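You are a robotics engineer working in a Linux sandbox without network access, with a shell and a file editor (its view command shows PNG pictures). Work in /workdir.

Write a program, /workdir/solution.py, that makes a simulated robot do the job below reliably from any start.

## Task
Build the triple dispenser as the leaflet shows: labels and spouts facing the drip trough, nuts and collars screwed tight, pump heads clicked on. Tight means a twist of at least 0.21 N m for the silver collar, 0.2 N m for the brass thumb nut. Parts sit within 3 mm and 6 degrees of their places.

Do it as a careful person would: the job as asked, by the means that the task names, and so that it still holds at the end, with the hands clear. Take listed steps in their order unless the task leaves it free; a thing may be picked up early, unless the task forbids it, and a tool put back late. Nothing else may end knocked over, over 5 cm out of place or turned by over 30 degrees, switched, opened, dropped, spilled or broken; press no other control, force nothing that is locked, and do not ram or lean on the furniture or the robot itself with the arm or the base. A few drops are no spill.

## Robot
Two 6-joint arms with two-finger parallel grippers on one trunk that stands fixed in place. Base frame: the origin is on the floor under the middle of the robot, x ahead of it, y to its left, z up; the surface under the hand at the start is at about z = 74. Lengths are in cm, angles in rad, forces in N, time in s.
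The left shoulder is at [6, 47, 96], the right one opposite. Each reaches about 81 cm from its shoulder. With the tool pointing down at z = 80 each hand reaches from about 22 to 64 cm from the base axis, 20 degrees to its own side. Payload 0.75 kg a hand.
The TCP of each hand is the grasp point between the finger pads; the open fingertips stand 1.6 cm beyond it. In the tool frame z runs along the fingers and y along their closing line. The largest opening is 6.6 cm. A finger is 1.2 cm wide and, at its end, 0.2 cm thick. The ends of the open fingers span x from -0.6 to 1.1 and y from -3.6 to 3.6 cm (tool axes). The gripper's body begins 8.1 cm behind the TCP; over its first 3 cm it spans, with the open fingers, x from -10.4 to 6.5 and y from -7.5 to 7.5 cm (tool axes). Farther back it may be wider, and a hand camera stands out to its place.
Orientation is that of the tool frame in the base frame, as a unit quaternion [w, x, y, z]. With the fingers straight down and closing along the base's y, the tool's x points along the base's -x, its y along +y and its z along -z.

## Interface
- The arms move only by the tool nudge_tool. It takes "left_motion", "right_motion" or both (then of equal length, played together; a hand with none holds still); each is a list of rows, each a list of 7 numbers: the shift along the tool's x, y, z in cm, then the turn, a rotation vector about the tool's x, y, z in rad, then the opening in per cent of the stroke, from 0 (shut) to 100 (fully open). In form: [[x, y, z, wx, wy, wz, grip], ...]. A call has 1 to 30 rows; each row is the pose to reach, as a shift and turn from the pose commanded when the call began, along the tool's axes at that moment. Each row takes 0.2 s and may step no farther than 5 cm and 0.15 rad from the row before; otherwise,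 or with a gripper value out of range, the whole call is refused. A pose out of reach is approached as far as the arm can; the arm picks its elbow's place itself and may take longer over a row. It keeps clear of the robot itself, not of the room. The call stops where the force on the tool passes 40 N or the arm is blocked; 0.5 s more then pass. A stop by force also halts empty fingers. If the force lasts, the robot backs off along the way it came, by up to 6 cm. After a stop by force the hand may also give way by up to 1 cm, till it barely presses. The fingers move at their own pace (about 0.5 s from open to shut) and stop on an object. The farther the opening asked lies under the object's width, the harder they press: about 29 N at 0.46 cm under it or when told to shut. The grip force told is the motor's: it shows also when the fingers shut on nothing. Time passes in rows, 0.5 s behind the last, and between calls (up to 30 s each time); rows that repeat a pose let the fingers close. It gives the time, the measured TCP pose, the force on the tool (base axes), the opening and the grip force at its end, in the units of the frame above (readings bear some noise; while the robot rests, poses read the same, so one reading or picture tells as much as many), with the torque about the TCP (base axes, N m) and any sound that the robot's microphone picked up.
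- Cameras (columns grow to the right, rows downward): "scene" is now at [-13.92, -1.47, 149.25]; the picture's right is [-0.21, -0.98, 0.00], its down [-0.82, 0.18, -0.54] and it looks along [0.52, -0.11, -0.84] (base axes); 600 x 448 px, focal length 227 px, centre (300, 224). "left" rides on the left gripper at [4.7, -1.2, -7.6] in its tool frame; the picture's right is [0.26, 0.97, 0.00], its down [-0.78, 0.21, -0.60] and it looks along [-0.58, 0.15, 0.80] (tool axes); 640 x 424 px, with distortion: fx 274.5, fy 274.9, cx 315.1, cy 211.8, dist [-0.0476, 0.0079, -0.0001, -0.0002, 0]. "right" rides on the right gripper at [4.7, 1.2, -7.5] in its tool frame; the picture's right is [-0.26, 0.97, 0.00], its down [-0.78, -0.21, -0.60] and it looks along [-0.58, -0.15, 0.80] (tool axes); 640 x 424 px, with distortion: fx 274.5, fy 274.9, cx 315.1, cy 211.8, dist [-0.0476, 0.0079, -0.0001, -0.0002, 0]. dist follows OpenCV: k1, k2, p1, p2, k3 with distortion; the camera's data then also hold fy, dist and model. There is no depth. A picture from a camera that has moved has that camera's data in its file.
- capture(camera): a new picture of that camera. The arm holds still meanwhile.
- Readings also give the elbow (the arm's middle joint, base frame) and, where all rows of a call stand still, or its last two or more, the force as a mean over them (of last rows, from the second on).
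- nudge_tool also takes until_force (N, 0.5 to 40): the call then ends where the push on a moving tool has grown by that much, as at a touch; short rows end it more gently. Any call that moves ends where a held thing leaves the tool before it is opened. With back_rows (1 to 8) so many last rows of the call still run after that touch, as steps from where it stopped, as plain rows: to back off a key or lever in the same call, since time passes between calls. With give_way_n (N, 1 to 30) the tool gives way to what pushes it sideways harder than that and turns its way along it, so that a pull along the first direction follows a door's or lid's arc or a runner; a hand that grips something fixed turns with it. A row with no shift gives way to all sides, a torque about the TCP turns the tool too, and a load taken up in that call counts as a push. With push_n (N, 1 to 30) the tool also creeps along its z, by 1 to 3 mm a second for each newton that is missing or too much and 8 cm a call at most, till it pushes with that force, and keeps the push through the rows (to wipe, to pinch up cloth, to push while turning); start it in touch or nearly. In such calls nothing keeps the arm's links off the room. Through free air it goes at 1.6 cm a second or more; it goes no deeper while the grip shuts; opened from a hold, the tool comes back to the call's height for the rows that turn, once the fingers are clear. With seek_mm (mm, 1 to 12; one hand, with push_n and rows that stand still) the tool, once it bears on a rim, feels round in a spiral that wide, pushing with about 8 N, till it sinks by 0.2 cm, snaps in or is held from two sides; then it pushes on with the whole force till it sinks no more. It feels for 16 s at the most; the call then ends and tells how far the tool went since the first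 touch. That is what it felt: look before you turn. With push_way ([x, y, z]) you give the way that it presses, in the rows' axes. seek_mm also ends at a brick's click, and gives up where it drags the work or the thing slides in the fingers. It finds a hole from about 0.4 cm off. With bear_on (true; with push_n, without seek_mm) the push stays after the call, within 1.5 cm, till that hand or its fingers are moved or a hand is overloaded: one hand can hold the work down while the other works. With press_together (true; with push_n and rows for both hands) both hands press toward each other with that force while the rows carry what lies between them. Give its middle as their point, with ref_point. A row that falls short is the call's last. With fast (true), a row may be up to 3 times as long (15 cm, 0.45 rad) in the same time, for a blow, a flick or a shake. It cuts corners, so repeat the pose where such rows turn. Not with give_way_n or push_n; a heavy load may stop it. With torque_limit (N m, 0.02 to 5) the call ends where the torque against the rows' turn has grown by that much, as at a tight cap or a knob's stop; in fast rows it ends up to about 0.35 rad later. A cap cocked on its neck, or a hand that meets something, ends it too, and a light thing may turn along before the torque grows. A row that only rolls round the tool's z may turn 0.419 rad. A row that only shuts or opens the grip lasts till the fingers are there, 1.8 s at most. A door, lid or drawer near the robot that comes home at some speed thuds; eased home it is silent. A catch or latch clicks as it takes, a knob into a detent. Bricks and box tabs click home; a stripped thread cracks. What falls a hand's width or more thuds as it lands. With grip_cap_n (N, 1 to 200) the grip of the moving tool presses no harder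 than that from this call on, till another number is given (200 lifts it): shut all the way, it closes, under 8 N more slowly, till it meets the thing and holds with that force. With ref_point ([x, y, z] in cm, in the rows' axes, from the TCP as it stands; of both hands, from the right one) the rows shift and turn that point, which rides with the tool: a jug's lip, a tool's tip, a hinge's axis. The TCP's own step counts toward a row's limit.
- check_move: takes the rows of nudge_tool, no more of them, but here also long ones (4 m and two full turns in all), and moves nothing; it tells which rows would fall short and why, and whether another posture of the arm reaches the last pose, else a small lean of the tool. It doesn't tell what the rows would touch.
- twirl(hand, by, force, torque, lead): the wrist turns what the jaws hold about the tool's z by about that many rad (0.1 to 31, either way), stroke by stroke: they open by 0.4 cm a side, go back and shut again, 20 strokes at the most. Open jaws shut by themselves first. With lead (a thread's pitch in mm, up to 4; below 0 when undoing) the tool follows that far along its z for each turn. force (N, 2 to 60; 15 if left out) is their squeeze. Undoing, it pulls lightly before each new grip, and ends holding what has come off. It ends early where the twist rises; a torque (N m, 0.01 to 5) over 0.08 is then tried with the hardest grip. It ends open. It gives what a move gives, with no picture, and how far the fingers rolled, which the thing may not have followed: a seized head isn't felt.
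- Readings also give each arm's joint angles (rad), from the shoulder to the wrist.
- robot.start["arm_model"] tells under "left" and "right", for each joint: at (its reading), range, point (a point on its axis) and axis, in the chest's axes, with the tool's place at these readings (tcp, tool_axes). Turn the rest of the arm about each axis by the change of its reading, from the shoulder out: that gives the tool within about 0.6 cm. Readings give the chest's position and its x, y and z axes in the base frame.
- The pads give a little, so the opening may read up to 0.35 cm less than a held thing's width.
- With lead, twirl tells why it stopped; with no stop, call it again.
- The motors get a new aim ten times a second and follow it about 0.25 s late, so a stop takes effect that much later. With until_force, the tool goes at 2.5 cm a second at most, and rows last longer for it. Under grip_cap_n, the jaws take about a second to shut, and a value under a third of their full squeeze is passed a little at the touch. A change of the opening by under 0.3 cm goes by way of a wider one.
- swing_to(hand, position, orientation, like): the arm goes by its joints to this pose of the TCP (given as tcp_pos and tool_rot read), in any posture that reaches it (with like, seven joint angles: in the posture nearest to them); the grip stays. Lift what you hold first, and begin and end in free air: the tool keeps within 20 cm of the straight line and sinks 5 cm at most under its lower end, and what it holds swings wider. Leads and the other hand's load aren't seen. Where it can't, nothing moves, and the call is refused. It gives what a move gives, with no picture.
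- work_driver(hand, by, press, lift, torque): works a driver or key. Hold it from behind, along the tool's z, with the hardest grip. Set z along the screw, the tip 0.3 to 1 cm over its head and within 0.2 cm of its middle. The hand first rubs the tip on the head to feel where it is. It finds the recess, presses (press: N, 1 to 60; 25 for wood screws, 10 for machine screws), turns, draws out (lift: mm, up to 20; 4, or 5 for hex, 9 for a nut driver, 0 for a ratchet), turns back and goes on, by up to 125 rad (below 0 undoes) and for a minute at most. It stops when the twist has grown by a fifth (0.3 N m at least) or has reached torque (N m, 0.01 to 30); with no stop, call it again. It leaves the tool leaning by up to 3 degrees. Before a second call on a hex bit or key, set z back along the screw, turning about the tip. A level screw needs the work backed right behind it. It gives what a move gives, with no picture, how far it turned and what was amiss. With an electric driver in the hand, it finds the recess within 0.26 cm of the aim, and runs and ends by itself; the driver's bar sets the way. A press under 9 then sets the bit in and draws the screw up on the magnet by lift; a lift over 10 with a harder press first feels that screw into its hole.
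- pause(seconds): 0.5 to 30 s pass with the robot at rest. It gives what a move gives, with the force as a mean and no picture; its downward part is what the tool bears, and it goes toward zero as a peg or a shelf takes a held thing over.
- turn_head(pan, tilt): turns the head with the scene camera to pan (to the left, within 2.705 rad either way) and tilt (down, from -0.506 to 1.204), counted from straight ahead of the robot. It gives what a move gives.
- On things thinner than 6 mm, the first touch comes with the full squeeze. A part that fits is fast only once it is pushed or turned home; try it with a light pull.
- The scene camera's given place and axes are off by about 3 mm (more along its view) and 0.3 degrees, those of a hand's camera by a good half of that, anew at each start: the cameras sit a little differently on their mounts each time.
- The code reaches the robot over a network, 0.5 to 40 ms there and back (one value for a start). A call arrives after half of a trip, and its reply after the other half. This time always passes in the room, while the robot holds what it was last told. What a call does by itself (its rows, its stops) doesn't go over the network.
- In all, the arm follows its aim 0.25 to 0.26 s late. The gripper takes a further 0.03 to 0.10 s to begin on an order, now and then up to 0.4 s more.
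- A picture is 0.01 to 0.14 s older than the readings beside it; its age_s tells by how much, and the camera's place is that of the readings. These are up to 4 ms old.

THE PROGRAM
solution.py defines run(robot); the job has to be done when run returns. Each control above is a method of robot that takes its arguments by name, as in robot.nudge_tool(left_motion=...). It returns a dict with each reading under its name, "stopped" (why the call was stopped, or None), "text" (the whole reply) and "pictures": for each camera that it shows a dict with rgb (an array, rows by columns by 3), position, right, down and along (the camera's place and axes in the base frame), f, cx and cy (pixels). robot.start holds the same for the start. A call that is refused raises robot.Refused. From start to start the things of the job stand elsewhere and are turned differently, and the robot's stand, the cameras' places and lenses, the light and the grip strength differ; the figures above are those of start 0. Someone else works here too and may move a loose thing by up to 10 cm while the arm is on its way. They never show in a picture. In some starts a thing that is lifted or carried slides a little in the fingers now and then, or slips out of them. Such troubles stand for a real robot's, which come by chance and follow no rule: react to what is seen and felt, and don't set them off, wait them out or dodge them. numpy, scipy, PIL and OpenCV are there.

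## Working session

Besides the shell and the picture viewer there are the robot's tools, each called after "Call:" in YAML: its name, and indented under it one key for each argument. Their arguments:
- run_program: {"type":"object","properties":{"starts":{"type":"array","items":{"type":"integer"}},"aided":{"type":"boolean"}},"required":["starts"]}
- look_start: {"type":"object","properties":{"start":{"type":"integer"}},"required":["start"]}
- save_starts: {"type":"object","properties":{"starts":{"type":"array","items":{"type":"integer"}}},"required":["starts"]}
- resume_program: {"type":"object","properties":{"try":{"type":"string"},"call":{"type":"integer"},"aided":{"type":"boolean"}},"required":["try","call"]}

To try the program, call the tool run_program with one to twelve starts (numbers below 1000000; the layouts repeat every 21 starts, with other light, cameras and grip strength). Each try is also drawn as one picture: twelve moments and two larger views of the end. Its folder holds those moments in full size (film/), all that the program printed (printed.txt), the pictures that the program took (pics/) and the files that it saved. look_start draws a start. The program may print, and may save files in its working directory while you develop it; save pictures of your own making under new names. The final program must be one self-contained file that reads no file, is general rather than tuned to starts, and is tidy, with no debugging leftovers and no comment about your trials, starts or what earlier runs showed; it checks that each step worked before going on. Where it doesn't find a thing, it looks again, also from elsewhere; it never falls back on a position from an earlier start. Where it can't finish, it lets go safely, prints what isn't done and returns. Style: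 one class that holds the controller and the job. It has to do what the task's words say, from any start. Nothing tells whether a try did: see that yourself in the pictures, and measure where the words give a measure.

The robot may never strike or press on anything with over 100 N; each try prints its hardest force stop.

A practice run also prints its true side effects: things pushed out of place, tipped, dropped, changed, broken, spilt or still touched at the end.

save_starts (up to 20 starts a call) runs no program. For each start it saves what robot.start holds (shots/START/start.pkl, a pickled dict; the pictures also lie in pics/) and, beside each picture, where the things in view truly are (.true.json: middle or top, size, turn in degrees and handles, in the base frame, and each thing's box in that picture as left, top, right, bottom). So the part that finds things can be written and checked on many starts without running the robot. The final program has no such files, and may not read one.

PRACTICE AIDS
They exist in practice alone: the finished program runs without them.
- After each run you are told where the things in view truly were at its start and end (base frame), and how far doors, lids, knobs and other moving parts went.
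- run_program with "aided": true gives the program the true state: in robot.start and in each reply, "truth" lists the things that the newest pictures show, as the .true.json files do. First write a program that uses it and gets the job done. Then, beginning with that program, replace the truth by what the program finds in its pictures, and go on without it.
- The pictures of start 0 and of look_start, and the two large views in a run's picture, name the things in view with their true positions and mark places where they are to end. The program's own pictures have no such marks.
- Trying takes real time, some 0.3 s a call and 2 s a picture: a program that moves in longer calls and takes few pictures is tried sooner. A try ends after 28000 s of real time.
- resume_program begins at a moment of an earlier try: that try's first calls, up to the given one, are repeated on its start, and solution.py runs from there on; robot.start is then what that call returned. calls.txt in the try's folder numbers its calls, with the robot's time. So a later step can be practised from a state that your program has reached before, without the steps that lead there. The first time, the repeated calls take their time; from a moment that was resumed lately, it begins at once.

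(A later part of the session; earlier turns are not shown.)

```bash
cd /workdir; cat src/i_ctrl.py src/c_parts.py
```

```text
# ------------------------------------------------------------------ the controller and the job

class Trouble(Exception):
    """A step did not work."""


def pitched(x, y, z, pitch=0.0, yaw=0.0):
    """A tool pose with the fingers down, pitched forward and then turned."""
    return pose((x, y, z), turn((0, 0, yaw)) @ turn((0, -pitch, 0)) @ DOWN)


def parked(hand):
    return pitched(27, 51 * side_of(hand), 106, 0.0, -0.26 * side_of(hand))


SWEEP = ((27, 18, -0.1), (50, 21, 0.0), (52, 43, 0.0), (39, 45, -0.1), (27, 43, -0.1))
SMALLEST = np.array([0.0015, 0.003, 0.003, 0.0012, 0.0012, 0.002])
AIMS = ((0, 0, 0), (0, 0, 0), (0, 0, 1), (0, 0, -1), (1, 0, 0), (-1, 0, 0), (0, 1, 0), (0, -1, 0))
TOUCH, ROLL, TIGHT = 4.5, 2.75, (0.27, 0.22)


class Builder:
    """Moves the arms, keeps track of the parts and builds the dispenser."""

    def __init__(self, robot):
        self.robot, self.world = robot, World()
        self.aim, self.grip, self.view = {}, {hand: 100.0 for hand in HANDS}, None
        self.learned = {hand: np.zeros((2, 6)) for hand in HANDS}
        self.ways = {hand: np.zeros(6) for hand in HANDS}
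        self.adrift, self.lost, self.snapped = set(HANDS), [], False
        self.rack = self.stand_at = self.watching = None
        self.take(robot.start)

    # -------------------------------------------------------------- talking to the robot

    def take(self, reply):
        for hand in HANDS:
            self.world.note(hand, Reading(hand, reply))
        return self.listen(reply)

    def listen(self, reply):
        """Keeps track of whether the last click was that of a part snapping on, not off."""
        sounds = re.findall("snap|pop", "".join(re.findall("^heard.*", reply.get("text", ""), re.MULTILINE)))
        self.snapped = sounds[-1] == "snap" if sounds else self.snapped
        return reply

    def joints(self, hand):
        return self.world.readings[hand].joints

    def command(self, hand, q, way):
        """The command that brings to q joints that move this way (+1, -1) or rest (0)."""
        steady, friction = lag_of(q)
        forth, back = self.learned[hand]
        return np.clip(q + steady + (forth + back) / 2 + way * np.maximum(friction + (forth - back) / 2, 0), *STOPS)

    def anchor(self, hand):
        """Makes the commanded pose exactly known again, in free air."""
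        self.ways[hand] = np.zeros(6)
        q = self.command(hand, self.joints(hand), 0)
        T = tool_at(hand, q)
        like = np.insert(q * (-1, 1, 1, -1, 1, -1) if hand == "left" else q, 2, 0.0)
        try:
            self.take(self.robot.swing_to(hand=hand, position=T[:3, 3].tolist(), like=like.tolist(),
                                          orientation=np.roll(Rotation.from_matrix(T[:3, :3]).as_quat(), 1).tolist()))
            self.aim[hand] = T
            self.adrift.discard(hand)
        except self.robot.Refused:
            self.aim.setdefault(hand, self.world.readings[hand].pose)

    def send(self, hand, steps, **options):
        """Plays steps from the commanded pose; notices a lost load and a stop that was not asked for."""
        rows = [[*map(float, step), self.grip[hand]] for step in steps]
        aims = [self.aim[hand] @ pose(step[:3], turn(step[3:])) for step in [np.zeros(6)] + list(steps)]
        reply = self.take(self.robot.nudge_tool(**{hand + "_motion": rows}, **options))
        stopped, part, q = reply["stopped"] or "", self.world.load(hand), self.joints(hand)
        self.aim[hand] = aims[-1]
        if stopped:
            self.adrift.add(hand)
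            self.ways[hand] = np.zeros(6)
            self.aim[hand] = nearest_on(aims, tool_at(hand, q)) if "row's line" in stopped else tool_at(hand, q + lag_of(q)[0])
        if part is not None and ("left the tool" in stopped or self.world.readings[hand].width < part.grip.width - 0.55):
            self.lose(part)
            raise Trouble(f"the {part.name} slipped from the fingers")
        if stopped and not options:
            raise Trouble(f"the {hand} arm was {stopped}")
        return reply

    def play(self, hand, aims, **options):
        """Commands the poses one after the other, with more rows where a step is too long."""
        poses, last = [], self.aim[hand]
        for T in aims:
            step = gap(last, T)
            count = int(max(norm(step[:3]) / 4.8, norm(step[3:]) / 0.14)) + 1
            poses += [stepped(last, step * (k + 1) / count) for k in range(count)]
            last = T
        for first in range(0, len(poses), 30):
            back = inv(self.aim[hand])
            reply = self.send(hand, [gap(np.eye(4), back @ T) for T in poses[first:first + 30]], **options)
            if reply["stopped"]:
                break
        return reply

    def roll(self, hand, to, pace=0.41, **options):
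        """Turns the last joint alone toward an angle, by pace a row."""
        angle = np.clip(to - self.joints(hand)[5], -29.9 * pace, 29.9 * pace)
        angles = np.linspace(0, angle, int(abs(angle) / pace) + 2)[1:]
        return self.send(hand, np.outer(angles, np.eye(6)[5]), **options)["stopped"] or ""

    def relax(self, hand):
        """Takes the push off the tool where it stands."""
        self.ways[hand] = np.zeros(6)
        self.drive(hand, [self.joints(hand)], False, until_force=38)

    def set_grip(self, hand, width, force=200):
        self.grip[hand] = float(np.clip(100 * width / OPEN, 0, 100))
        self.play(hand, [self.aim[hand]] * 3, grip_cap_n=force)
        return self.world.readings[hand].width

    def capture(self, camera):
        return self.world.view(self.listen(self.robot.capture(camera=camera))["pictures"][camera], camera)

    def lose(self, part):
        """Notes that a part has to be sought; a lost load is first thought to be under the hand."""
        world = self.world
        part = part.parent if part.parent in world.named("stand") else part
        T, seat = world.place(part), part.seat
        if part.parent in HANDS or part.kind.fall_of(T):
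            part.dropped = bool(part.kind.falls)
        if part.parent in HANDS:
            if seat is not None and norm(gap(T, self.seat_of(seat))[:2]) < 0.6:
                world.put(part, self.goal_for(part, self.seat_of(seat), seat.thread) @ part.local, seat.parent)
            elif norm(gap(T, part.origin[0])[:2]) < 1.0:
                world.put(part, *part.origin)
            else:
                world.put(part, standing(*apply(T, part.shape.middle)[:2], yaw_of(T)))
        if part not in self.lost:
            self.lost.append(part)

    # -------------------------------------------------------------- moving

    def drive(self, hand, targets, learn=True, **options):
        """Takes the joints through the targets, leading each by its sag and friction."""
        q, aims, ways = self.joints(hand), [], np.sign(self.ways[hand]) / 2
        for target in targets:
            moves = np.abs(target - q) > SMALLEST
            ways = np.where(moves, np.sign(target - q), ways)
            q = np.where(moves, target, q)
            aims.append(tool_at(hand, self.command(hand, q, ways)))
        self.ways[hand] = ways
        reply = self.play(hand, aims, **options)
        if learn and not reply["stopped"] and self.world.readings[hand].force[2] < TOUCH:
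            short = q - self.joints(hand)
            if np.abs(short).max() > 0.025:
                self.adrift.add(hand)
            else:
                short = np.clip(short, -0.01, 0.01) * (0.4, 0.5, 0.5, 0.25, 0.25, 0.25)
                self.learned[hand] = np.clip(self.learned[hand] + short * [ways == 1, ways == -1], -0.015, 0.015)
        return reply

    def follow(self, hand, tools, speed, learn=True, **options):
        """Moves the tool through true poses, easing in and out; speed in cm a row."""
        reads = [self.world.readings[hand].pose] + [self.world.as_read(hand, T) for T in tools]
        steps = [gap(a, b) for a, b in zip(reads, reads[1:])]
        marks = np.r_[0, np.cumsum([max(norm(s[:3]), 30 * norm(s[3:]), 1e-6) for s in steps])]
        ramp_rows = 3 if speed > 1 else 1
        count = int(np.ceil(marks[-1] / speed)) + ramp_rows - 1
        pace = np.minimum(np.minimum(np.arange(1, count + 1), np.arange(count, 0, -1) * 0.7) / ramp_rows, 1)
        targets = []
        for at in np.cumsum(pace) / pace.sum() * marks[-1]:
            k = min(np.searchsorted(marks, at - 1e-9) - 1, len(steps) - 1)
            T = stepped(reads[k], steps[k] * (at - marks[k]) / (marks[k + 1] - marks[k]))
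            targets.append(joints_for(hand, within_reach(hand, T)))
        return self.drive(hand, targets, learn, **options)

    def route(self, hand, goal):
        """The lowest way to a true pose that keeps clear of everything, and how much room it lacks."""
        part = self.world.load(hand)
        load = None if part is None else apply(part.local, part.shape.skin)
        width = max(self.world.readings[hand].width, self.grip[hand] * OPEN / 100)
        room, best = Room(self.world, hand), (np.inf, None)
        arm = Room(self.world, hand, self.world.parts + [BODY], self.world.arm(other(hand)))
        for tools in routes(hand, within_reach(hand, self.world.tool(hand)), goal):
            free = np.minimum(*room.clearance(tools, width, load))
            steps = np.arange(len(tools))
            wanted = np.minimum(np.minimum(free[0] - 0.2 + 0.5 * steps, free[-1] - 0.2 + 0.5 * steps[::-1]), 2.3)
            apart = np.minimum(*arm.clearance(tools, width, load, False))
            lack = max((wanted - free).max(), 4 * (min(apart[0] - 0.2, 2.8) - apart.min()))
            best = min(best, (lack, tools), key=lambda option: option[0])
            if lack <= 0:
                break
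        return best

    def travel(self, hand, goal):
        """Takes the tool to a true pose; the other arm is parked if it is in the way."""
        if hand in self.adrift:
            self.anchor(hand)
        if hand == self.watching:
            self.watching = None
        lack, tools = self.route(hand, goal)
        if lack > 0 and side_of(hand) * self.world.tool(other(hand))[1, 3] > -44:
            self.park(other(hand))
            lack, tools = self.route(hand, goal)
        if lack > 1.5:
            raise Trouble(f"the {hand} arm has no free way")
        self.follow(hand, tools[1:], 3.6)
        if hand in self.adrift:
            self.anchor(hand)
            self.follow(hand, [goal], 1.0)
        if self.world.load(hand) is not None:
            self.jolt(self.world.load(hand))

    def park(self, hand):
        self.watching = None
        lack, tools = self.route(hand, parked(hand))
        if lack > 3:
            raise Trouble(f"the {hand} arm has no free way back")
        self.follow(hand, tools[1:], 3.6)

    def rise(self, hand, height=HOVER, speed=0.8):
        """Lifts the tool straight up."""
        now = self.world.tool(hand)
        self.follow(hand, [shifted(now, UP * up) for up in np.linspace(0, height, 5)[1:]], speed)

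    def guard(self, hand):
        """A change of the force that the joints' friction does not reach in the arm's posture."""
        return float(np.interp(self.joints(hand)[2] - CRANK, (0.6, 1.6), (25, 14)))

    def sink(self, hand, tools, speed, press=0.0, learn=True):
        """Moves through true poses; tells whether the tool came to bear on something, and then eases off."""
        stopped = self.follow(hand, tools, speed, learn, until_force=min(self.guard(hand) + press, 38))["stopped"]
        touched = bool(stopped) or self.world.readings[hand].force[2] > TOUCH
        if touched:
            self.relax(hand)
        return touched

    def trim(self, hand, goal, point, within=0.07):
        """Brings a point of the tool over its place at the goal pose, and turns the tool right, by the wrist."""
        for _ in range(4):
            now, q = self.world.tool(hand), self.joints(hand)
            miss = np.r_[(apply(goal, point) - apply(now, point))[:2], gap(now, goal)[5]]
            if norm(miss[:2]) < within and abs(miss[2]) < max(0.007, within / 12):
                break
            change = np.linalg.solve(jacobian(hand, q, apply(tool_at(hand, q), point))[[0, 1, 5], 3:], miss)
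            change = np.r_[0, 0, 0, np.clip(change, -0.05, 0.05)]
            run_up = -0.008 * np.sign(change) * (np.abs(change) > SMALLEST) * (np.abs(change) < 0.007)
            self.drive(hand, [q + run_up] * 2 * bool(run_up.any()) + [q + change])

    def settle(self, hand, goal, point, within=0.07):
        """Brings the tool to a goal close by, exactly over it and about at its height."""
        for _ in range(3):
            miss = gap(self.world.tool(hand), goal)
            if abs(miss[2]) < 0.2 and norm(miss[3:5]) < 0.025 and norm(miss[:2]) < 0.4:
                break
            if hand in self.adrift:
                self.anchor(hand)
            if self.sink(hand, [goal], 0.4):
                goal = shifted(goal, 0.12 * UP)
                self.rise(hand, 0.3, 0.4)
                self.trim(hand, goal, point, within)
        self.trim(hand, goal, point, within)


# ------------------------------------------------------------------ the parts

# The rack's frame has x along the row of bottles and the trough on its -y side.
PLATE, POCKET, ROW, GUTTER, PITCH, ROD, ROD_TOP = 2.1, 0.75, 2.24, -3.46, 7.0, 12.8, 12.5
BOTTLE, SLEEVE, BAR, NUT, COLLAR, FLANGE, PUMP = 12.6, 8.6, 0.5, 1.3, 1.8, 9.55, 12.9
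DECK, STAND, HOLES = PLATE + SLEEVE + BAR, 10.6, (-5.5, 0.0, 5.5)
OPEN, TIP, PAD = 6.62, 1.58, 0.28
SLIDING, CARRYING, FITTING = range(3)
ALONG, ACROSS = (0, 180), (90, 270)


def rack_shape():
    shape = Shape().filler(-14.8, 14.8, -6.25, 6.25, 0, POCKET)
    for y0, y1 in ((-6.25, GUTTER - 1.92), (GUTTER + 1.92, ROW - 2.71), (ROW + 2.71, 6.25)):
        shape.filler(-14.8, 14.8, y0, y1, 0, PLATE)
    for side in (-1, 1):
        shape.filler(*sorted((side * 2.71, side * 4.29)), -1.6, 6.25, 0, PLATE)
        shape.filler(*sorted((side * 9.71, side * 14.8)), -1.6, 6.25, 0, PLATE)
        shape.filler(*sorted((side * 10.12, side * 14.8)), -6.25, 0, 0, PLATE)
        shape.round(side * ROD, ROW, 0.39, PLATE, ROD_TOP, top=0.3, foot=0)
    shape.rim(0, 0, 14.8, 6.25, 0, PLATE).rim(0, 0, 14.8, 6.25, 0, 0.22, 0.5)
    for x, y, a, b in [(0, GUTTER, 10.12, 1.92)] + [(k * PITCH, ROW, 2.71, 2.71) for k in (-1, 0, 1)]:
        shape.rim(x, y, a, b, 0, PLATE, 0.7).rim(x, y, a, b, 0, POCKET, 0.15)
    return shape


def trough_shape():
    shape = Shape().filler(-9.8, 9.8, -1.7, 1.7, 0, 0.28)
    for side in (-1, 1):
        shape.filler(-9.7, 9.7, *sorted((side * 1.52, side * 1.8)), 0.1, 2.55)
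        shape.filler(*sorted((side * 9.72, side * 10)), -1.5, 1.5, 0.1, 2.55)
    shape.walls.append((0, 0, 10, 1.8, 0.4, 0, 2.6, 0.5))
    return shape.rim(0, 0, 10, 1.8, 0.4, 2.55).rim(0, 0, 10, 1.8, 0.4, 0.1, 0.5).rim(0, 0, 9.72, 1.52, 0.1, 2.55)


def grid_shape():
    shape = Shape().solid(0, 0, 9.5, 1.4, 0, 1.85, 2.05, foot=0, wall=0).rim(0, 0, 9.45, 1.36, 0, 1.85, 0.8)
    for side in (-1, 1):
        shape.round(side * 3.5, 0, 0.66, 2.05, 3.4, foot=0.3).solid(side * 9.4, 0, 0.1, 1.4, 0, 0, 1.85, 0, 0.3, 0.5)
    for x in (k * PITCH + slot * 0.8 for k in (-1, 0, 1) for slot in range(-2, 3)):
        for edge, z in product((x - 0.24, x + 0.24), (1.85, 2.05)):
            shape.line((edge, -0.8, z), (edge, 0.8, z), 0.3, 0.5)
    return shape


def bottle_shape():
    shape = Shape().solid(0, 0, 2.6, 2.6, 0.6, 0.1, 8.7).solid(0, 0, 1.9, 1.9, 0.6, 8.7, 9.4, 0, 0, 0)
    return shape.round(0, 0, 1.22, 9.4, BOTTLE, foot=0, wall=0.5).ring(0, 0, 0.93, BOTTLE, 2)


def bar_shape():
    shape = Shape().solid(0, 0, 14.6, 2.15, 0, 0, BAR, foot=0.5, wall=0)
    for x, r in ((-ROD, 0.45), (-PITCH, 1.44), (0, 1.44), (PITCH, 1.44), (ROD, 0.45)):
        shape.ring(x, 0, r, BAR)
    return shape


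def ring_shape(outer, hole, bore, height, side=1.0):
    return Shape().round(0, 0, outer, 0, height, foot=0.3, wall=side).ring(0, 0, hole, height).ring(0, 0, bore, 0)


def nut_shape():
    shape = Shape().round(0, 0, 1.3, 0.38, NUT, foot=0.5).round(0, 0, 0.78, 0, 0.38, top=0)
    return shape.ring(0, 0, 0.41, NUT).ring(0, 0, 0.48, 0)


def pump_shape():
    shape = Shape().round(0, 0, 0.2, 0, 7, top=0, foot=0.5, wall=1.5).round(0, 0, 0.6, 7, FLANGE, top=0, foot=0, wall=0.5)
    shape.round(0, 0, 1.24, FLANGE, 9.73, foot=0.5, wall=0)
    return shape.round(0, 0, 0.68, 9.73, 11.1, foot=0.3).round(0, 0, 0.32, 11.1, PUMP, foot=0.3)


def head_shape():
    shape = Shape().round(0, 0, 1.2, 0, 2, foot=0.2, wall=0.5).ring(0, 0, 0.38, 0)
    return shape.solid(0, -2.7, 0.35, 1.7, 0, 1.3, 1.85, foot=0.5)


def stand_shape():
    shape = Shape().solid(0, 0, 8.5, 2, 0, 9.85, STAND, foot=0.5).solid(0, 0, 8.5, 3.5, 0, 0, 0.7, foot=0.5)
    return shape.filler(-8.5, -7.8, -2, 2, 0, 10).filler(7.8, 8.5, -2, 2, 0, 10)


def rest_shape():
    shape = Shape().filler(-10, 10, -0.7, 0.7, 0, 0.6)
    return shape.filler(-10.9, -9.5, -2.7, 2.7, 0, 1.4).filler(9.5, 10.9, -2.7, 2.7, 0, 1.4)


def leaflet_shape():
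    shape = Shape().filler(-21.2, 21.2, 0, 6, 0, 1).line((-21.2, -0.1, 0.3), (21.2, -0.1, 0.3), pitch=1)
    for side in (-21.3, 21.3):
        shape.line((side, 0, 0.3), (side, 15.4, 26.3), pitch=1)
    for step in range(10):
        shape.filler(-21.2, 21.2, 1.54 * step, 1.54 * step + 2, 2.63 * step, 2.63 * step + 2.63)
    return shape


class Grip:
    """Where the pads hold a part: a spot, the lowest level of the fingertips, the width, the closing lines.

    firm tells what the grip is good for: SLIDING the part, also CARRYING it, or also FITTING it.
    """

    def __init__(self, spot, floor, width, ways=(0,), spare=2.4, leans=(0,), cost=0.0, firm=FITTING, steepest=56):
        self.spot, self.room, self.width, self.ways = np.array(spot, float), spot[2] - floor, width, np.radians(ways)
        self.opening, self.loose, self.rest = min(width + spare, OPEN), width + 1.0, pose()
        self.leans, self.cost, self.firm, self.steepest = np.radians(leans), cost, firm, steepest

    def tool(self, way, pitch, lean=0.0):
        """The tool's pose in the part's frame."""
        rot = turn((0, 0, way - np.pi / 2)) @ turn((lean, 0, 0)) @ turn((0, pitch, 0)) @ DOWN
        depth = (self.room - 0.5 * abs(rot[2, 0])) / max(-rot[2, 2], 0.05)
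        return inv(self.rest) @ pose(apply(self.rest, self.spot) - rot @ (PAD, 0, TIP - np.clip(depth, 0.1, 1.3)), rot)


class Fall:
    """How a fallen part lies, tilted by some degrees about an axis, and the tilts at which it may be let go.

    Its grips are given by a spot, how far the fingertips reach below that, the width and the closing lines.
    """

    def __init__(self, tilt, onward, *grips, axis=(1, 0, 0)):
        self.tilt, self.onward, self.axis = tilt, onward, np.array(axis, float)
        self.grips = [Grip(spot, spot[2] - room, width, ways, 2.0, cost=0.5 * k, firm=CARRYING)
                      for k, (spot, room, width, ways) in enumerate(grips)]


class Kind:
    """A kind of thing: its shape and paint, the levels and turns at which it is sought, and its grips.

    alike tells how many turns about the upright look the same, 0 for a round thing; doubts are turns
    in degrees that colour alone does not tell apart; falls are the ways in which it may lie after a drop.
    """

    def __init__(self, name, shape, paint, levels, alike, grips=(), turns=None, doubts=(0,), falls=()):
        self.name, self.shape, self.paint, self.levels, self.alike, self.grips = name, shape, paint, levels, alike, grips
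        self.turns, self.doubts, self.falls = turns or (0, 2 * np.pi / alike if alike else 0), doubts, falls
        self.length = np.abs(shape.corners[..., :2]).max()
        self.size = max(self.length, shape.middle[2])
        for fall in falls:
            fall.rest = shape.tilted(fall.axis * fall.tilt)
            for grip in fall.grips:
                grip.rest = fall.rest

    def fall_of(self, T):
        """How a thing of this kind lies at the pose T; None if it stands."""
        return max(self.falls, key=lambda fall: fall.rest[2, :3] @ T[2, :3], default=None) if T[2, 2] < 0.9 else None


def bottle_kind(name, paint):
    neck = Grip((0, 0, 11.6), 10.5, 2.44, range(0, 360, 15))
    return Kind(name, bottle_shape(), paint, [4, 8, 11.5], 1, [neck], (0, np.pi / 2), (0, -30, 30),
                [Fall(90, (0,), *[((0, 0, z), 1.2, 5.2, ALONG) for z in (6.3, 3.5)])])


KINDS = {kind.name: kind for kind in (
    Kind("rack", rack_shape(), "black", [0.6], 1, [Grip((0, -1, 1.7), 1.0, 1.07, ACROSS, 1.8, (0, -8, 8))] + [
        Grip((x, 1.6, 1.7), 1.0, 1.58, ALONG, 1.8, (0, -8, 8), 1.5) for x in (-3.5, 3.5)], (0, np.pi), (0, 180)),
    Kind("leaflet", leaflet_shape(), "white", [0.5], 1, turns=(-2.0, -1.1)),
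    Kind("stand", stand_shape(), "wood", [0.5, 10.3], 2, [Grip((x, 0, 10.2), 9.4, 4.0, ACROSS) for x in (0, -2.8, 2.8)]),
    Kind("rest", rest_shape(), "wood", [1.0], 2),
    bottle_kind("shampoo", "brown"), bottle_kind("conditioner", "white"), bottle_kind("body wash", "green"),
    Kind("bar", bar_shape(), "steel", [0.4], 2, [Grip((0, 0, 0.3), -0.5, 4.3, ACROSS, 1.6)] + [
        grip for side in (-1, 1) for grip in (
            Grip((3.5 * side, 0, 0.3), -0.5, 4.3, ACROSS, 1.6, cost=0.6),
            Grip((3.5 * side, 0, 0.3), -0.25, 4.25, ALONG, 2.0, (0, -5, 5, -10, 10), 1.5, CARRYING, 35),
            Grip((13.3 * side, 0, 0.3), -0.5, 4.3, ACROSS, 1.4, (0, -6, 6, -12, 12), firm=SLIDING))]),
    Kind("trough", trough_shape(), "steel", [0.2], 2, [
        Grip((x, 0, 2.2), 1.5, 3.6, ACROSS, cost=abs(x) / 6) for x in (0, -3, 3)], falls=[
        Fall(90, (35, 45), *[((x, 1.5, 1.28), 0.9, 2.55, ACROSS) for x in (0, -3, 3)]),
        Fall(180, (123, -123), *[((x, 0, 0.4), 0.6, 3.6, ACROSS) for x in (0, -3, 3)])]),
    Kind("grid", grid_shape(), "steel", [2.0], 2, [
        Grip((x, 0, 2.9), 2.15, 1.32, range(0, 360, 15), 1.4) for x in (-3.5, 3.5)], falls=[
        Fall(tilt, (0, 15, 28), *[((x, 0, 2.9), 0.65, 1.32, ALONG) for x in (-3.5, 3.5)]) for tilt in (90, 119)] + [
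        Fall(180, (135, -135), *[((x, 0, 1.95), 0.5, 2.8, ACROSS) for x in (0, -3, 3)])]),
    Kind("sleeve", ring_shape(1.07, 0.52, 0.52, SLEEVE, 0.5), "steel", [8.4], 0, [Grip((0, 0, 7.5), 6.3, 2.14)],
         falls=[Fall(90, (0,), *[((0, 0, z), 0.95, 2.14, ALONG) for z in (5.8, 7.5, 3.5)])]),
    Kind("nut", nut_shape(), "brass", [0.8], 0, [Grip((0, 0, 0.8), 0.2, 2.6)],
         falls=[Fall(90, (0, 15), ((0, 0, 0.8), 0.65, 2.6, ALONG)), Fall(180, (90,), ((0, 0, 0.7), 0.55, 2.6, ALONG))]),
    Kind("collar", ring_shape(1.66, 0.74, 1.35, COLLAR), "steel", [1.2], 0, [Grip((0, 0, 1.2), 0.3, 3.32)],
         falls=[Fall(90, (0, 15), ((0, 0, 1.0), 0.8, 3.32, ALONG)), Fall(180, (90,), ((0, 0, 0.9), 0.75, 3.32, ALONG))]),
    Kind("head", head_shape(), "black", [1.6], 1, [
        Grip((0, 0, 1.3), 0.3, 2.4, [way + off for way in ALONG for off in (0, -15, 15, -30, 30)]),
        Grip((0, 0, 1.3), 0.3, 2.4, [way + off for way in ALONG for off in (-45, 45)], cost=1.5),
        Grip((0, 0, 1.3), 0.3, 2.4, [way + off for way in ALONG for off in (-55, 55)], 4.2, cost=3.0, firm=CARRYING),
        Grip((0, -1.6, 1.55), 0.5, 5.6, ACROSS, cost=5.0)], falls=[
        Fall(90, (0, 15, 33), ((0, -1.6, 1.55), 0.95, 5.6, ACROSS), ((0, 0, 1), 0.45, 2.0, ALONG), axis=(0, side, 0)) for side in (-1, 1)] + [
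        Fall(180, (90, -90), ((0, -1.6, 1.45), 0.5, 5.6, ACROSS), ((0, 0, 0.7), 0.8, 2.4, ALONG), axis=(0, 1, 0))]),
    Kind("pump", pump_shape(), "white", [9.6], 0, [Grip((0, 0, 10.7), 9.85, 1.36, spare=0.9)],
         falls=[Fall(84, (), ((0, 0, 10.6), 0.7, 1.36, ALONG))]),
)}
FURNITURE = ("rack", "stand", "rest", "leaflet")
BOTTLES = ("shampoo", "conditioner", "body wash")
STOCK = ({"stand": 1, "shampoo": 1, "body wash": 1, "trough": 1, "grid": 1, "bar": 1, "nut": 2},
         {"conditioner": 1, "head": 3, "sleeve": 2, "collar": 3})
NEEDED = {"trough": 1, "grid": 1, **dict.fromkeys(BOTTLES, 1), "sleeve": 2, "bar": 1, "nut": 2, "pump": 3, "collar": 3, "head": 3}
```

```bash
cd /workdir; cat exp/dev.py; cat devlib.py; cat dry.py; cat lr.py lg.sh 2>/dev/null; cat crop.py
```

```text
import contextlib,resource,pickle,time,os,traceback,re
NAME={'dispenser rack':'rack','shampoo bottle':'shampoo','white pump':'pump','conditioner bottle':'conditioner','body wash bottle':'body wash','spacer sleeve':'sleeve','lock bar':'bar','drip trough':'trough','drip grid':'grid','silver collar':'collar','black pump head':'head','brass thumb nut':'nut'}
cv2.setNumThreads(1)
def f1(v,n=1): return '['+' '.join(f'{x:.{n}f}' for x in np.ravel(v))+']'
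def all_grips(k): return [*k.grips,*(g for f in k.falls for g in f.grips)]
class Spy:
    def __init__(s,robot,owner): s.r=robot;s.o=owner;s.start=robot.start;s.n=0;s.clock=0;s.truth=None;s.Refused=robot.Refused;s.seen=set()
    def __getattr__(s,k):
        f=getattr(s.r,k)
        def g(**a):
            s.n+=1;r=f(**a);s.clock=r.get('clock',s.clock);s.truth=r.get('truth',s.truth) if k=='capture' else s.truth;s.reply=r
            t=r.get('text','');h='left' if 'left_motion' in a else 'right'
            snd=[l for l in t.splitlines() if l.startswith('heard')]
            opt={x:y for x,y in a.items() if 'motion' not in x}
            if k=='nudge_tool' and (r.get('stopped') or snd or 'torque_limit' in a or 'seek_mm' in a):
                st=r.get('stopped') or '';key=re.sub(r'[\d.]+','',st)
                if key in s.seen: st=re.sub(r'stopped in row (\d+) \(\w+ hand\): (.{0,18}).*',r'r\1 \2',st)
                s.seen.add(key)
                s.o.say('     !',*[f'{x[:3]}={y}' for x,y in opt.items()],f"/{len(a[h+'_motion'])}",st,*snd,'F',f1(r[h+'_ft_force'],0),f"M{r[h+'_wrist_torque'][2]:.2f}")
            elif k!='nudge_tool' and (r.get('stopped') or snd): s.o.say('     !',k,r.get('stopped'),*snd)
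            for l in t.splitlines():
                key=re.sub(r'[\d.-]+','',l)[:40]
                if not l.startswith(('left_','right_','chest','head','clock','stopped in','heard')) and key not in s.seen and k!='capture': s.seen.add(key);s.o.say('  NEW',k,l[:200])
            if k=='twirl' or a.get('seek_mm'): s.o.say('  TEXT',[l for l in t.splitlines() if not l.startswith(('left_','right_','chest','head','clock'))])
            return r
        return g
class Dev(Builder):
    def __init__(s,robot):
        s.f=open('log.txt','w');s.plays=[];s.k=0;s.step='';s.short=[];s.shots=[]
        super().__init__(robot);s.robot=Spy(robot,s)
    def say(s,*a): print(f'{s.robot.clock:5.0f} c{s.robot.n}',*a,file=s.f,flush=True)
    def state(s):
        W=s.world;ix=lambda p:W.parts.index(p) if isinstance(p,Part) else p
        return dict(creams=W.creams,mean=W.mean,cov=W.cov,table=W.table,parts=[(p.name,p.slot,ix(p.parent),p.local,p.faces,p.fitted,p.grip and all_grips(p.kind).index(p.grip)) for p in W.parts],aim=s.aim,grip=s.grip,learned=s.learned,rd={h:vars(r) for h,r in W.readings.items()},n=s.robot.n,lost=[ix(p) for p in s.lost])
    def play(s,hand,aims,**o):
        a0,q0=s.aim[hand],s.joints(hand);r=super().play(hand,aims,**o);h=s.world.load(hand)
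        s.plays.append(dict(adrift=hand in s.adrift,h=hand,n=s.robot.n,t=s.robot.clock,a0=joints_for(hand,a0),q0=q0,aims=[joints_for(hand,T) for T in aims],q=s.joints(hand),stop=r['stopped'],load=h and h.name,step=s.step,f=s.world.readings[hand].force,o=o,fn=[x.name for x in traceback.extract_stack()[-8:-1]]));return r
    def mark(s,name):
        pickle.dump(s.plays,open('plays.pkl','wb'))
        pickle.dump(s.state(),open(f'state{s.robot.n}.pkl','wb'));s.say('==',name)
    def true_of(s,p):
        T=s.world.place(p);c=[]
        for t in s.robot.truth or []:
            if NAME.get(t['name'])==p.name:
                X=standing(*t['centre'][:2],np.radians(t['yaw']),t['foot_top_z'][0])@pose((0,1.7*(p.name=='head'),0));c.append((norm(gap(T,X)[:3]),X))
        c=[x for x in c if x[0]<4 or len(s.world.named(p.name))==1]
        return min(c,key=lambda a:a[0])[1] if c else None
    def err(s,p):
        X=s.true_of(p)
        if X is None: return '-'
        T=s.world.place(p);return f1((T-X)[:3,3],2)+(f'{np.degrees(wrap(yaw_of(T)-yaw_of(X),2*np.pi/p.kind.alike)):.0f}' if p.kind.alike else '')
    def capture(s,camera):
        r=s.robot.capture(camera=camera);s.k+=1;s.pic=r['pictures'][camera]
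        if os.path.exists('/workdir/KEEP'): pickle.dump(dict(h=camera,pic={**s.pic,'rgb':cv2.imencode('.png',s.pic['rgb'])[1]},truth=r.get('truth'),state=s.state()),open(f'shot{s.k}.pkl','wb'))
        s.listen(r);return s.world.view(s.pic,camera)
    def overlay(s,v,text):
        W=s.world;im=np.ascontiguousarray(v.rgb[...,::-1])
        for p in W.parts:
            px=outline(v,p.shape,W.place(p))[1]
            if len(px): px=outline(v,p.shape,W.place(p),W.blockers(v,p))[1]
            for x,y in px.round().astype(int): im[y,x]=(0,255,0) if p.parent in HANDS else (0,0,255)
        cv2.putText(im,f'{s.k} {text}',(4,418),0,.6,(0,255,255),2);cv2.imwrite(f'o{s.k:03}.jpg',im,[1,92])
    def look(s,hand,part=None):
        W=s.world;q=W.load(hand);L=q and q.local;ok=super().look(hand,part)
        if q and norm((g:=gap(L@pose(q.grip.spot),q.local@pose(q.grip.spot)))*(1,1,1,3,3,3))>.25: s.say('  MOVED IN HAND',f1(g,2))
        h=W.load(hand) or W.load(other(hand));p=h or part;seat=getattr(s,'seat',None)
        s.say(f'   #{s.k}',hand[0],'' if ok else 'NOT SEEN',p and p.name,p and s.err(p),*(['rack',s.err(s.rack)] if s.robot.truth else []),*([s.off(h,seat)] if h and seat else []),*([f'h {s.height(s.thing,seat):.2f}'] if s.step.startswith('screw') else []))
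        s.overlay(s.view,f'{s.step}');return ok
    def grasp(s,part,hold,source,*a):
        s.seat=None;s.step='grasp '+part.name;s.say('grasp',part.name,hold.hand,hold.pitch,all_grips(part.kind).index(hold.grip),f'{hold.cost:.1f}',f1(s.world.place(part)[:3,3]));super().grasp(part,hold,source,*a);s.say('  in',f1(apply(part.local,part.grip.spot),2))
    def set_grip(s,hand,w,*a):
        r=super().set_grip(hand,w,*a)
        if w==0: s.say('  width',r,s.robot.reply[hand+'_gripper_force'])
        return r
    def set_down(s,part,poses): s.step='down '+part.name;super().set_down(part,poses);s.say('down',part.name,f1(s.world.place(part)[:3,3]));s.short.append('>'+part.name[:2])
    def off(s,part,seat): T=s.world.place(part);g=gap(s.goal_for(part,s.seat_of(seat))@part.local,T);return f1(g[:3],2)+f1(np.degrees(g[3:]))
    def insert(s,part,seat): s.seat=seat;s.step='insert '+part.name;super().insert(part,seat)
    def screw(s,part,seat): s.seat=seat;s.thing=part;s.step='screw '+part.name;s.mark(s.step);super().screw(part,seat)
    def roll(s,hand,to,*a,**o):
        q=s.joints(hand)[5];T=s.world.tool(hand);r=super().roll(hand,to,*a,**o)
        if o: s.say(f'  rolled {s.joints(hand)[5]-q:.2f} sum {s.thing.turned+s.joints(hand)[5]-q:.1f} in',f1(apply(inv(T),s.world.place(s.thing)[:3,3]),2),'>',f1(apply(inv(s.world.tool(hand)),s.world.place(s.thing)[:3,3]),2),'w',s.world.readings[hand].width)
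        return r
    def anchor(s,hand): super().anchor(hand);s.anchors=getattr(s,'anchors',0)+1
    def relax(s,hand): s.F=s.world.readings[hand].force;super().relax(hand)
    def lower(s,part,T,height,*a,**o):
        r=super().lower(part,T,height,*a,**o);F=s.world.readings[part.parent].force;s.say(f'  lower {height:.2f}',s.off(part,s.seat) if s.seat else f'{s.world.place(part)[2,3]-T[2,3]:.2f}','F',f1(F,0),*(['TOUCH',f1(s.F,0)] if r else []));return r
    def wiggle(s,part,seat,*a): super().wiggle(part,seat,*a);s.say('  wiggle',*a,s.off(part,seat));s.short.append('~')
    def peck(s,part,seat,*a): r=super().peck(part,seat,*a);s.say('  peck',r);s.short.append('^');return r
    def ends_in(s,part,seat): r=super().ends_in(part,seat);s.say('  ends in',r);return r
    def seems_in(s,part,seat,level): h=s.height(part,seat);r=super().seems_in(part,seat,level);s.say(f'  seems in {part.name} {r} {h:.2f}',s.off(part,seat));r or s.short.append('?');return r
    def sits_wrong(s,part,seat): r=super().sits_wrong(part,seat);r and s.say('  SITS WRONG');return r
    def align(s,part,seat,*a): s.say('aim',f1(seat.local[:3,3]-seat.spot,2),f'{np.degrees(yaw_of(seat.local)):.1f}');super().align(part,seat,*a)
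    def seek(s,part,*a): s.mark('seek '+part.name);s.short.append('seek:'+part.name);super().seek(part,*a);s.say('  found',f1(s.world.place(part)[:3,3]),s.err(part))
    def right(s,part): s.mark('right '+part.name);s.short.append('right:'+part.name);super().right(part)
    def sightings(s,part,*a):
        r=super().sightings(part,*a);s.say(f'  #{s.k} sightings',*[f'{c:.2f}@{f1(apply(T,part.shape.middle)[:2])}t{np.degrees(np.arccos(np.clip(T[2,2],-1,1))):.0f}' for c,T in r[:3]]);return r
    def label_known(s,b): f=f1(b.faces);k=super().label_known(b);s.say('label',b.name,f,k);return k
    def watch(s,hand,*a): super().watch(hand,*a);s.watching or s.say('NO WITNESS')
    def recover(s,t):
        s.say('TROUBLE',t);s.short.append(f'<{t}>')
        with contextlib.redirect_stdout(s.f): super().recover(t)
    def fit(s,part,seat): s.mark('fit '+part.name);super().fit(part,seat);s.short.append(part.name[0])
    def drag(s,p,lane): s.mark('drag to '+f1(lane[-1][:2,3]));super().drag(p,lane);s.say('dragged',f1(s.world.place(p)[:2,3]),f'{np.degrees(yaw_of(s.world.place(p))):.0f}');s.short.append('D')
    def assemble(s):
        s.mark('assemble');pickle.dump([(p.name,s.world.place(p),p.faces) for p in s.world.parts]+[('table',s.world.table,0)],open('world.pkl','wb'));super().assemble()
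def guarded(b,f):
    t=time.time()
    try: f()
    except Trouble as e: b.short.append(f'FAIL {e}');b.say('FAIL',e)
    except Exception: b.short.append(traceback.format_exc()[-500:]);b.say(traceback.format_exc())
    b.mark('end');print(*b.short,f'| anchors {b.anchors} real {time.time()-t:.0f} cpu {time.process_time():.0f} MB {resource.getrusage(0).ru_maxrss//1024}')
def run(robot):
    b=Dev(robot);guarded(b,b.work)
import pickle,json,sys,glob
_src=''.join(open(f).read() for f in sorted(glob.glob('/workdir/'+__import__('os').environ.get('SRC','src')+'/[a-z]_*.py')))
exec(compile(_src,'/workdir/v/all.py','exec'))
open('/workdir/v/all.py','w').write(_src)
def f1(v,n=1): return '['+' '.join(f'{x:.{n}f}' for x in np.ravel(v))+']'
def restore(S):
    b=Builder.__new__(Builder);W=b.world=World();W.mean,W.cov,W.table=S['mean'].copy(),S['cov'].copy(),S['table'];W.creams=dict(S.get('creams',{}))
    for name,slot,par,local,faces,fitted,grip in S['parts']:
        p=Part(KINDS[name],slot);p.local,p.faces,p.fitted=local.copy(),faces.copy(),fitted;p.grip=None if grip is None else [*p.kind.grips,*(g for f in getattr(p.kind,"falls",()) for g in f.grips)][grip];p.parent=par;W.parts.append(p)
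    for p in W.parts:
        if isinstance(p.parent,int): p.parent=W.parts[p.parent]
    for h,d in S['rd'].items():
        r=Reading.__new__(Reading);r.__dict__.update(d);W.readings[h]=r
    b.aim,b.grip,b.learned=dict(S['aim']),dict(S['grip']),S['learned'];b.lost=[W.parts[i] for i in S.get('lost',[])];b.rack=W.parts[0] if W.parts else None
    b.adrift=set();b.ways={h:np.zeros(6) for h in HANDS};b.watching=None;b.snapped=False;b.view=None
    return b
def shot(run,k):
    D=pickle.load(open(f'/workdir/runs/{run}/shot{k}.pkl','rb'));b=restore(D['state']);pic={**D['pic'],'rgb':cv2.imdecode(D['pic']['rgb'],1)}
    b.capture=lambda cam:b.world.view(pic,cam);return b,D['h'],pic,D
def overlay(W,v,scale=1):
    im=cv2.resize(np.ascontiguousarray(v.rgb[...,::-1]),None,fx=scale,fy=scale,interpolation=cv2.INTER_CUBIC)
    for p in W.parts:
        px=outline(v,p.shape,W.place(p))[1]
        if len(px): px=outline(v,p.shape,W.place(p),W.blockers(v,p))[1]
        for x,y in ((px+.5)*scale-.5).round().astype(int): im[y:y+1+(scale>2),x:x+1+(scale>2)]=(0,255,0) if p.parent in HANDS else (0,0,255)
    return im
def set_joints(W,h,q):
    r=Reading.__new__(Reading);r.__dict__.update(vars(W.readings[h]));r.joints=q;r.pose=tool_at(h,q);W.note(h,r)
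import os;os.environ['OMP_NUM_THREADS']=os.environ['OPENBLAS_NUM_THREADS']='1'
from t8 import *
import time,traceback
class Dry(Builder):
    """kinematic dry run of the planner"""
    def __init__(s,n):
        s.world=W=World();s.aim={};s.grip={h:100. for h in HANDS};s.learned={h:np.zeros((2,6)) for h in HANDS};s.out=[];s.rows=s.looks=0;s.adrift=set();s.ways={h:np.zeros(6) for h in HANDS};s.lost=[];s.snapped=False;s.watching=None
        for h in HANDS: s.jump(h,parked(h))
        tr={}
        for f in glob.glob(f'shots/{n}/pics/*.true.json'):
            d=json.load(open(f));d=d if isinstance(d,list) else d.get('things',d)
            for t in d: tr[(t['name'],tuple(np.round(t['centre'],0)))]=t
        ws=sorted(f for k in range(n,400,21) for f in glob.glob(f'runs/*_start{k}/world.pkl'))
        seen=pickle.load(open(ws[-1],'rb')) if ws else []
        its=items_of(list(tr.values()));W.table=np.array([[22,-62],[22,62],[100,62],[100,-62.]])
        for k,T,_ in seen:
            if k=='table': W.table=T
            elif k=='leaflet' or k in('nut','collar','head','sleeve') and not any(norm(gap(T,X)[:2])<2 for _,X in its) and sum(a==k for a,_ in its)<STOCK[k!='nut'][k]: its.append((k,T))
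        P=[T for k,T in its if k=='pump'];mid=np.mean([T[:3,3] for T in P],0);st=W.add(KINDS['stand'],standing(*mid[:2],yaw_of(P[0])))
        for k,T in its:
            if k not in('pump','leaflet'): T[2,3]=TABLE+1.4*(k=='bar')
            p=W.add(KINDS[k],T,st if k=='pump' else None);p.faces[0]=3
            if k=='bar': W.add(KINDS['rest'],shifted(T,-1.4*UP))
        s.rack=W.named('rack')[0]
    def jump(s,h,T,w=None):
        r=Reading.__new__(Reading);r.pose=T;r.force=np.zeros(3);r.joints=joints_for(h,T);r.width=s.grip[h]*OPEN/100 or (s.want if w is None else w);s.world.note(h,r);s.aim[h]=T
    def drive(s,h,targets,learn=True,**o): s.jump(h,tool_at(h,targets[-1]));s.rows+=len(targets)+3;return dict(stopped=None)
    def play(s,h,aims,**o): s.jump(h,s.world.readings[h].pose);s.rows+=6
    def look(s,h,part=None): s.rows+=1;s.looks+=1;return True
    def anchor(s,h): pass
    def roll(s,h,to,pace=.41,**o):
        q=s.joints(h).copy();s.rows+=abs(to-q[5])/pace+3;q[5]=to
        if pace>.1 or 1: s.jump(h,tool_at(h,q))
        return 'torque' if o and s.height(*s.sc)<.01 else ''
    def lower(s,part,T,height,*a): s.snapped=True;return super().lower(part,T,max(height,s.floor),*a) or height<s.floor
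    def sits_wrong(s,*a): return False
    def seems_in(s,*a): return True
    def insert(s,part,seat): s.floor=seat.thread;super().insert(part,seat)
    def screw(s,part,seat): s.sc=part,seat;s.want=part.kind.grips[0].width;super().screw(part,seat)
    def watch(s,h,*a):
        super().watch(h,*a)
        if not s.watching: s.out.append('NOWIT')
    def park(s,h): s.out.append('P');super().park(h)
    def grasp(s,part,hold,source,*a):
        s.floor=0;s.want=hold.grip.width;s.out.append(f'{part.name[:4]}:{hold.hand[0]}{hold.pitch}'+'^'*(not np.allclose(hold.tool,hold.lifted)));super().grasp(part,hold,source,*a)
    def set_down(s,part,poses): super().set_down(part,poses);s.out[-1]+='>'+str(s.world.place(part)[:2,3].round().astype(int).tolist()).replace(' ','')
    def recover(s,t): raise t
if __name__=='__main__':
    for n in map(int,sys.argv[1:]):
        b=Dry(n);t=time.process_time()
        try: b.assemble()
        except Trouble as e: b.out.append('!!! '+str(e))
        print(n,*b.out,f'| {b.rows*.2:.0f}s looks {b.looks} cpu {time.process_time()-t:.0f}',flush=True)
import sys,re,numpy as np
# lr.py run t0 t1 [grep-out] : log with part error relative to the rack's
run,a,b=sys.argv[1],float(sys.argv[2]),float(sys.argv[3]);out=sys.argv[4] if len(sys.argv)>4 else 'zzz'
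for l in open(f'/workdir/runs/{run}/log.txt'):
    m=re.match(r'\s*(\d+) c\d+\s+(.*)',l)
    if not m or not a<=int(m[1])<=b or re.search(out,l): continue
    s=m[2];k=re.search(r'(\[[^\]]*\])(-?\d*) rack (\[[^\]]*\])(-?\d*)',s)
    if k and not s.split()[2]=='rack':
        v=np.array(k[1][1:-1].split(),float)-np.array(k[3][1:-1].split(),float);s=s[:k.start()]+'e['+' '.join(f'{x:.2f}' for x in v)+']'+k[2]+s[k.end():]
    else: s=re.sub(r' rack (\[[^\]]*\]-?\d*|-)( |$)',' ',s[::-1].replace('','',0)[::-1],count=1) if s.count('rack')>1 else s
    s=re.sub(r'\b0\.','.',s);s=re.sub(' +',' ',s).replace('-.00','0').replace('.00','0').replace('-0 ','0 ').replace('-0]','0]')
    print(m[1],s[:140])
#!/bin/bash
# lg.sh run_start [from-pattern] [n]
sed 's/\b0\././g;s/  */ /g;s/(the readings.*//;s/; the commanded.*//' runs/$1/log.txt | awk -v p="$2" 'p==""||$0~p{f=1} f' | cut -c1-${W:-140} | head -${3:-40}
from devlib import *
# crop.py size half run:k:x,y,z ...   (raw crops around a base point; suffix ! draws the overlay)
size,half=int(sys.argv[1]),float(sys.argv[2]);ims=[]
for a in sys.argv[3:]:
    run,k,c=a.rstrip('!').split(':');b,h,pic,D=shot(run,int(k));W=b.world;v=W.view(pic,h);c=np.array(c.split(','),float)
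    x,y=v.project(c)[0];r=int(half*v.focal[0]/norm(c-v.T[:3,3]))
    im=overlay(W,v,1) if a.endswith('!') else np.ascontiguousarray(pic['rgb'][...,::-1])
    im=cv2.resize(cv2.getRectSubPix(im,(2*r,2*r),(float(x),float(y))),(size,size),interpolation=cv2.INTER_CUBIC)
    cv2.putText(im,f'{run[4:]}#{k}',(3,14),0,.5,(0,0,255),1);ims.append(im)
n=max(1,1280//size);ims+=[0*ims[0]]*(-len(ims)%min(n,len(ims)))
cv2.imwrite('v/a.png',np.vstack([np.hstack(ims[i:i+n]) for i in range(0,len(ims),n)]))
```

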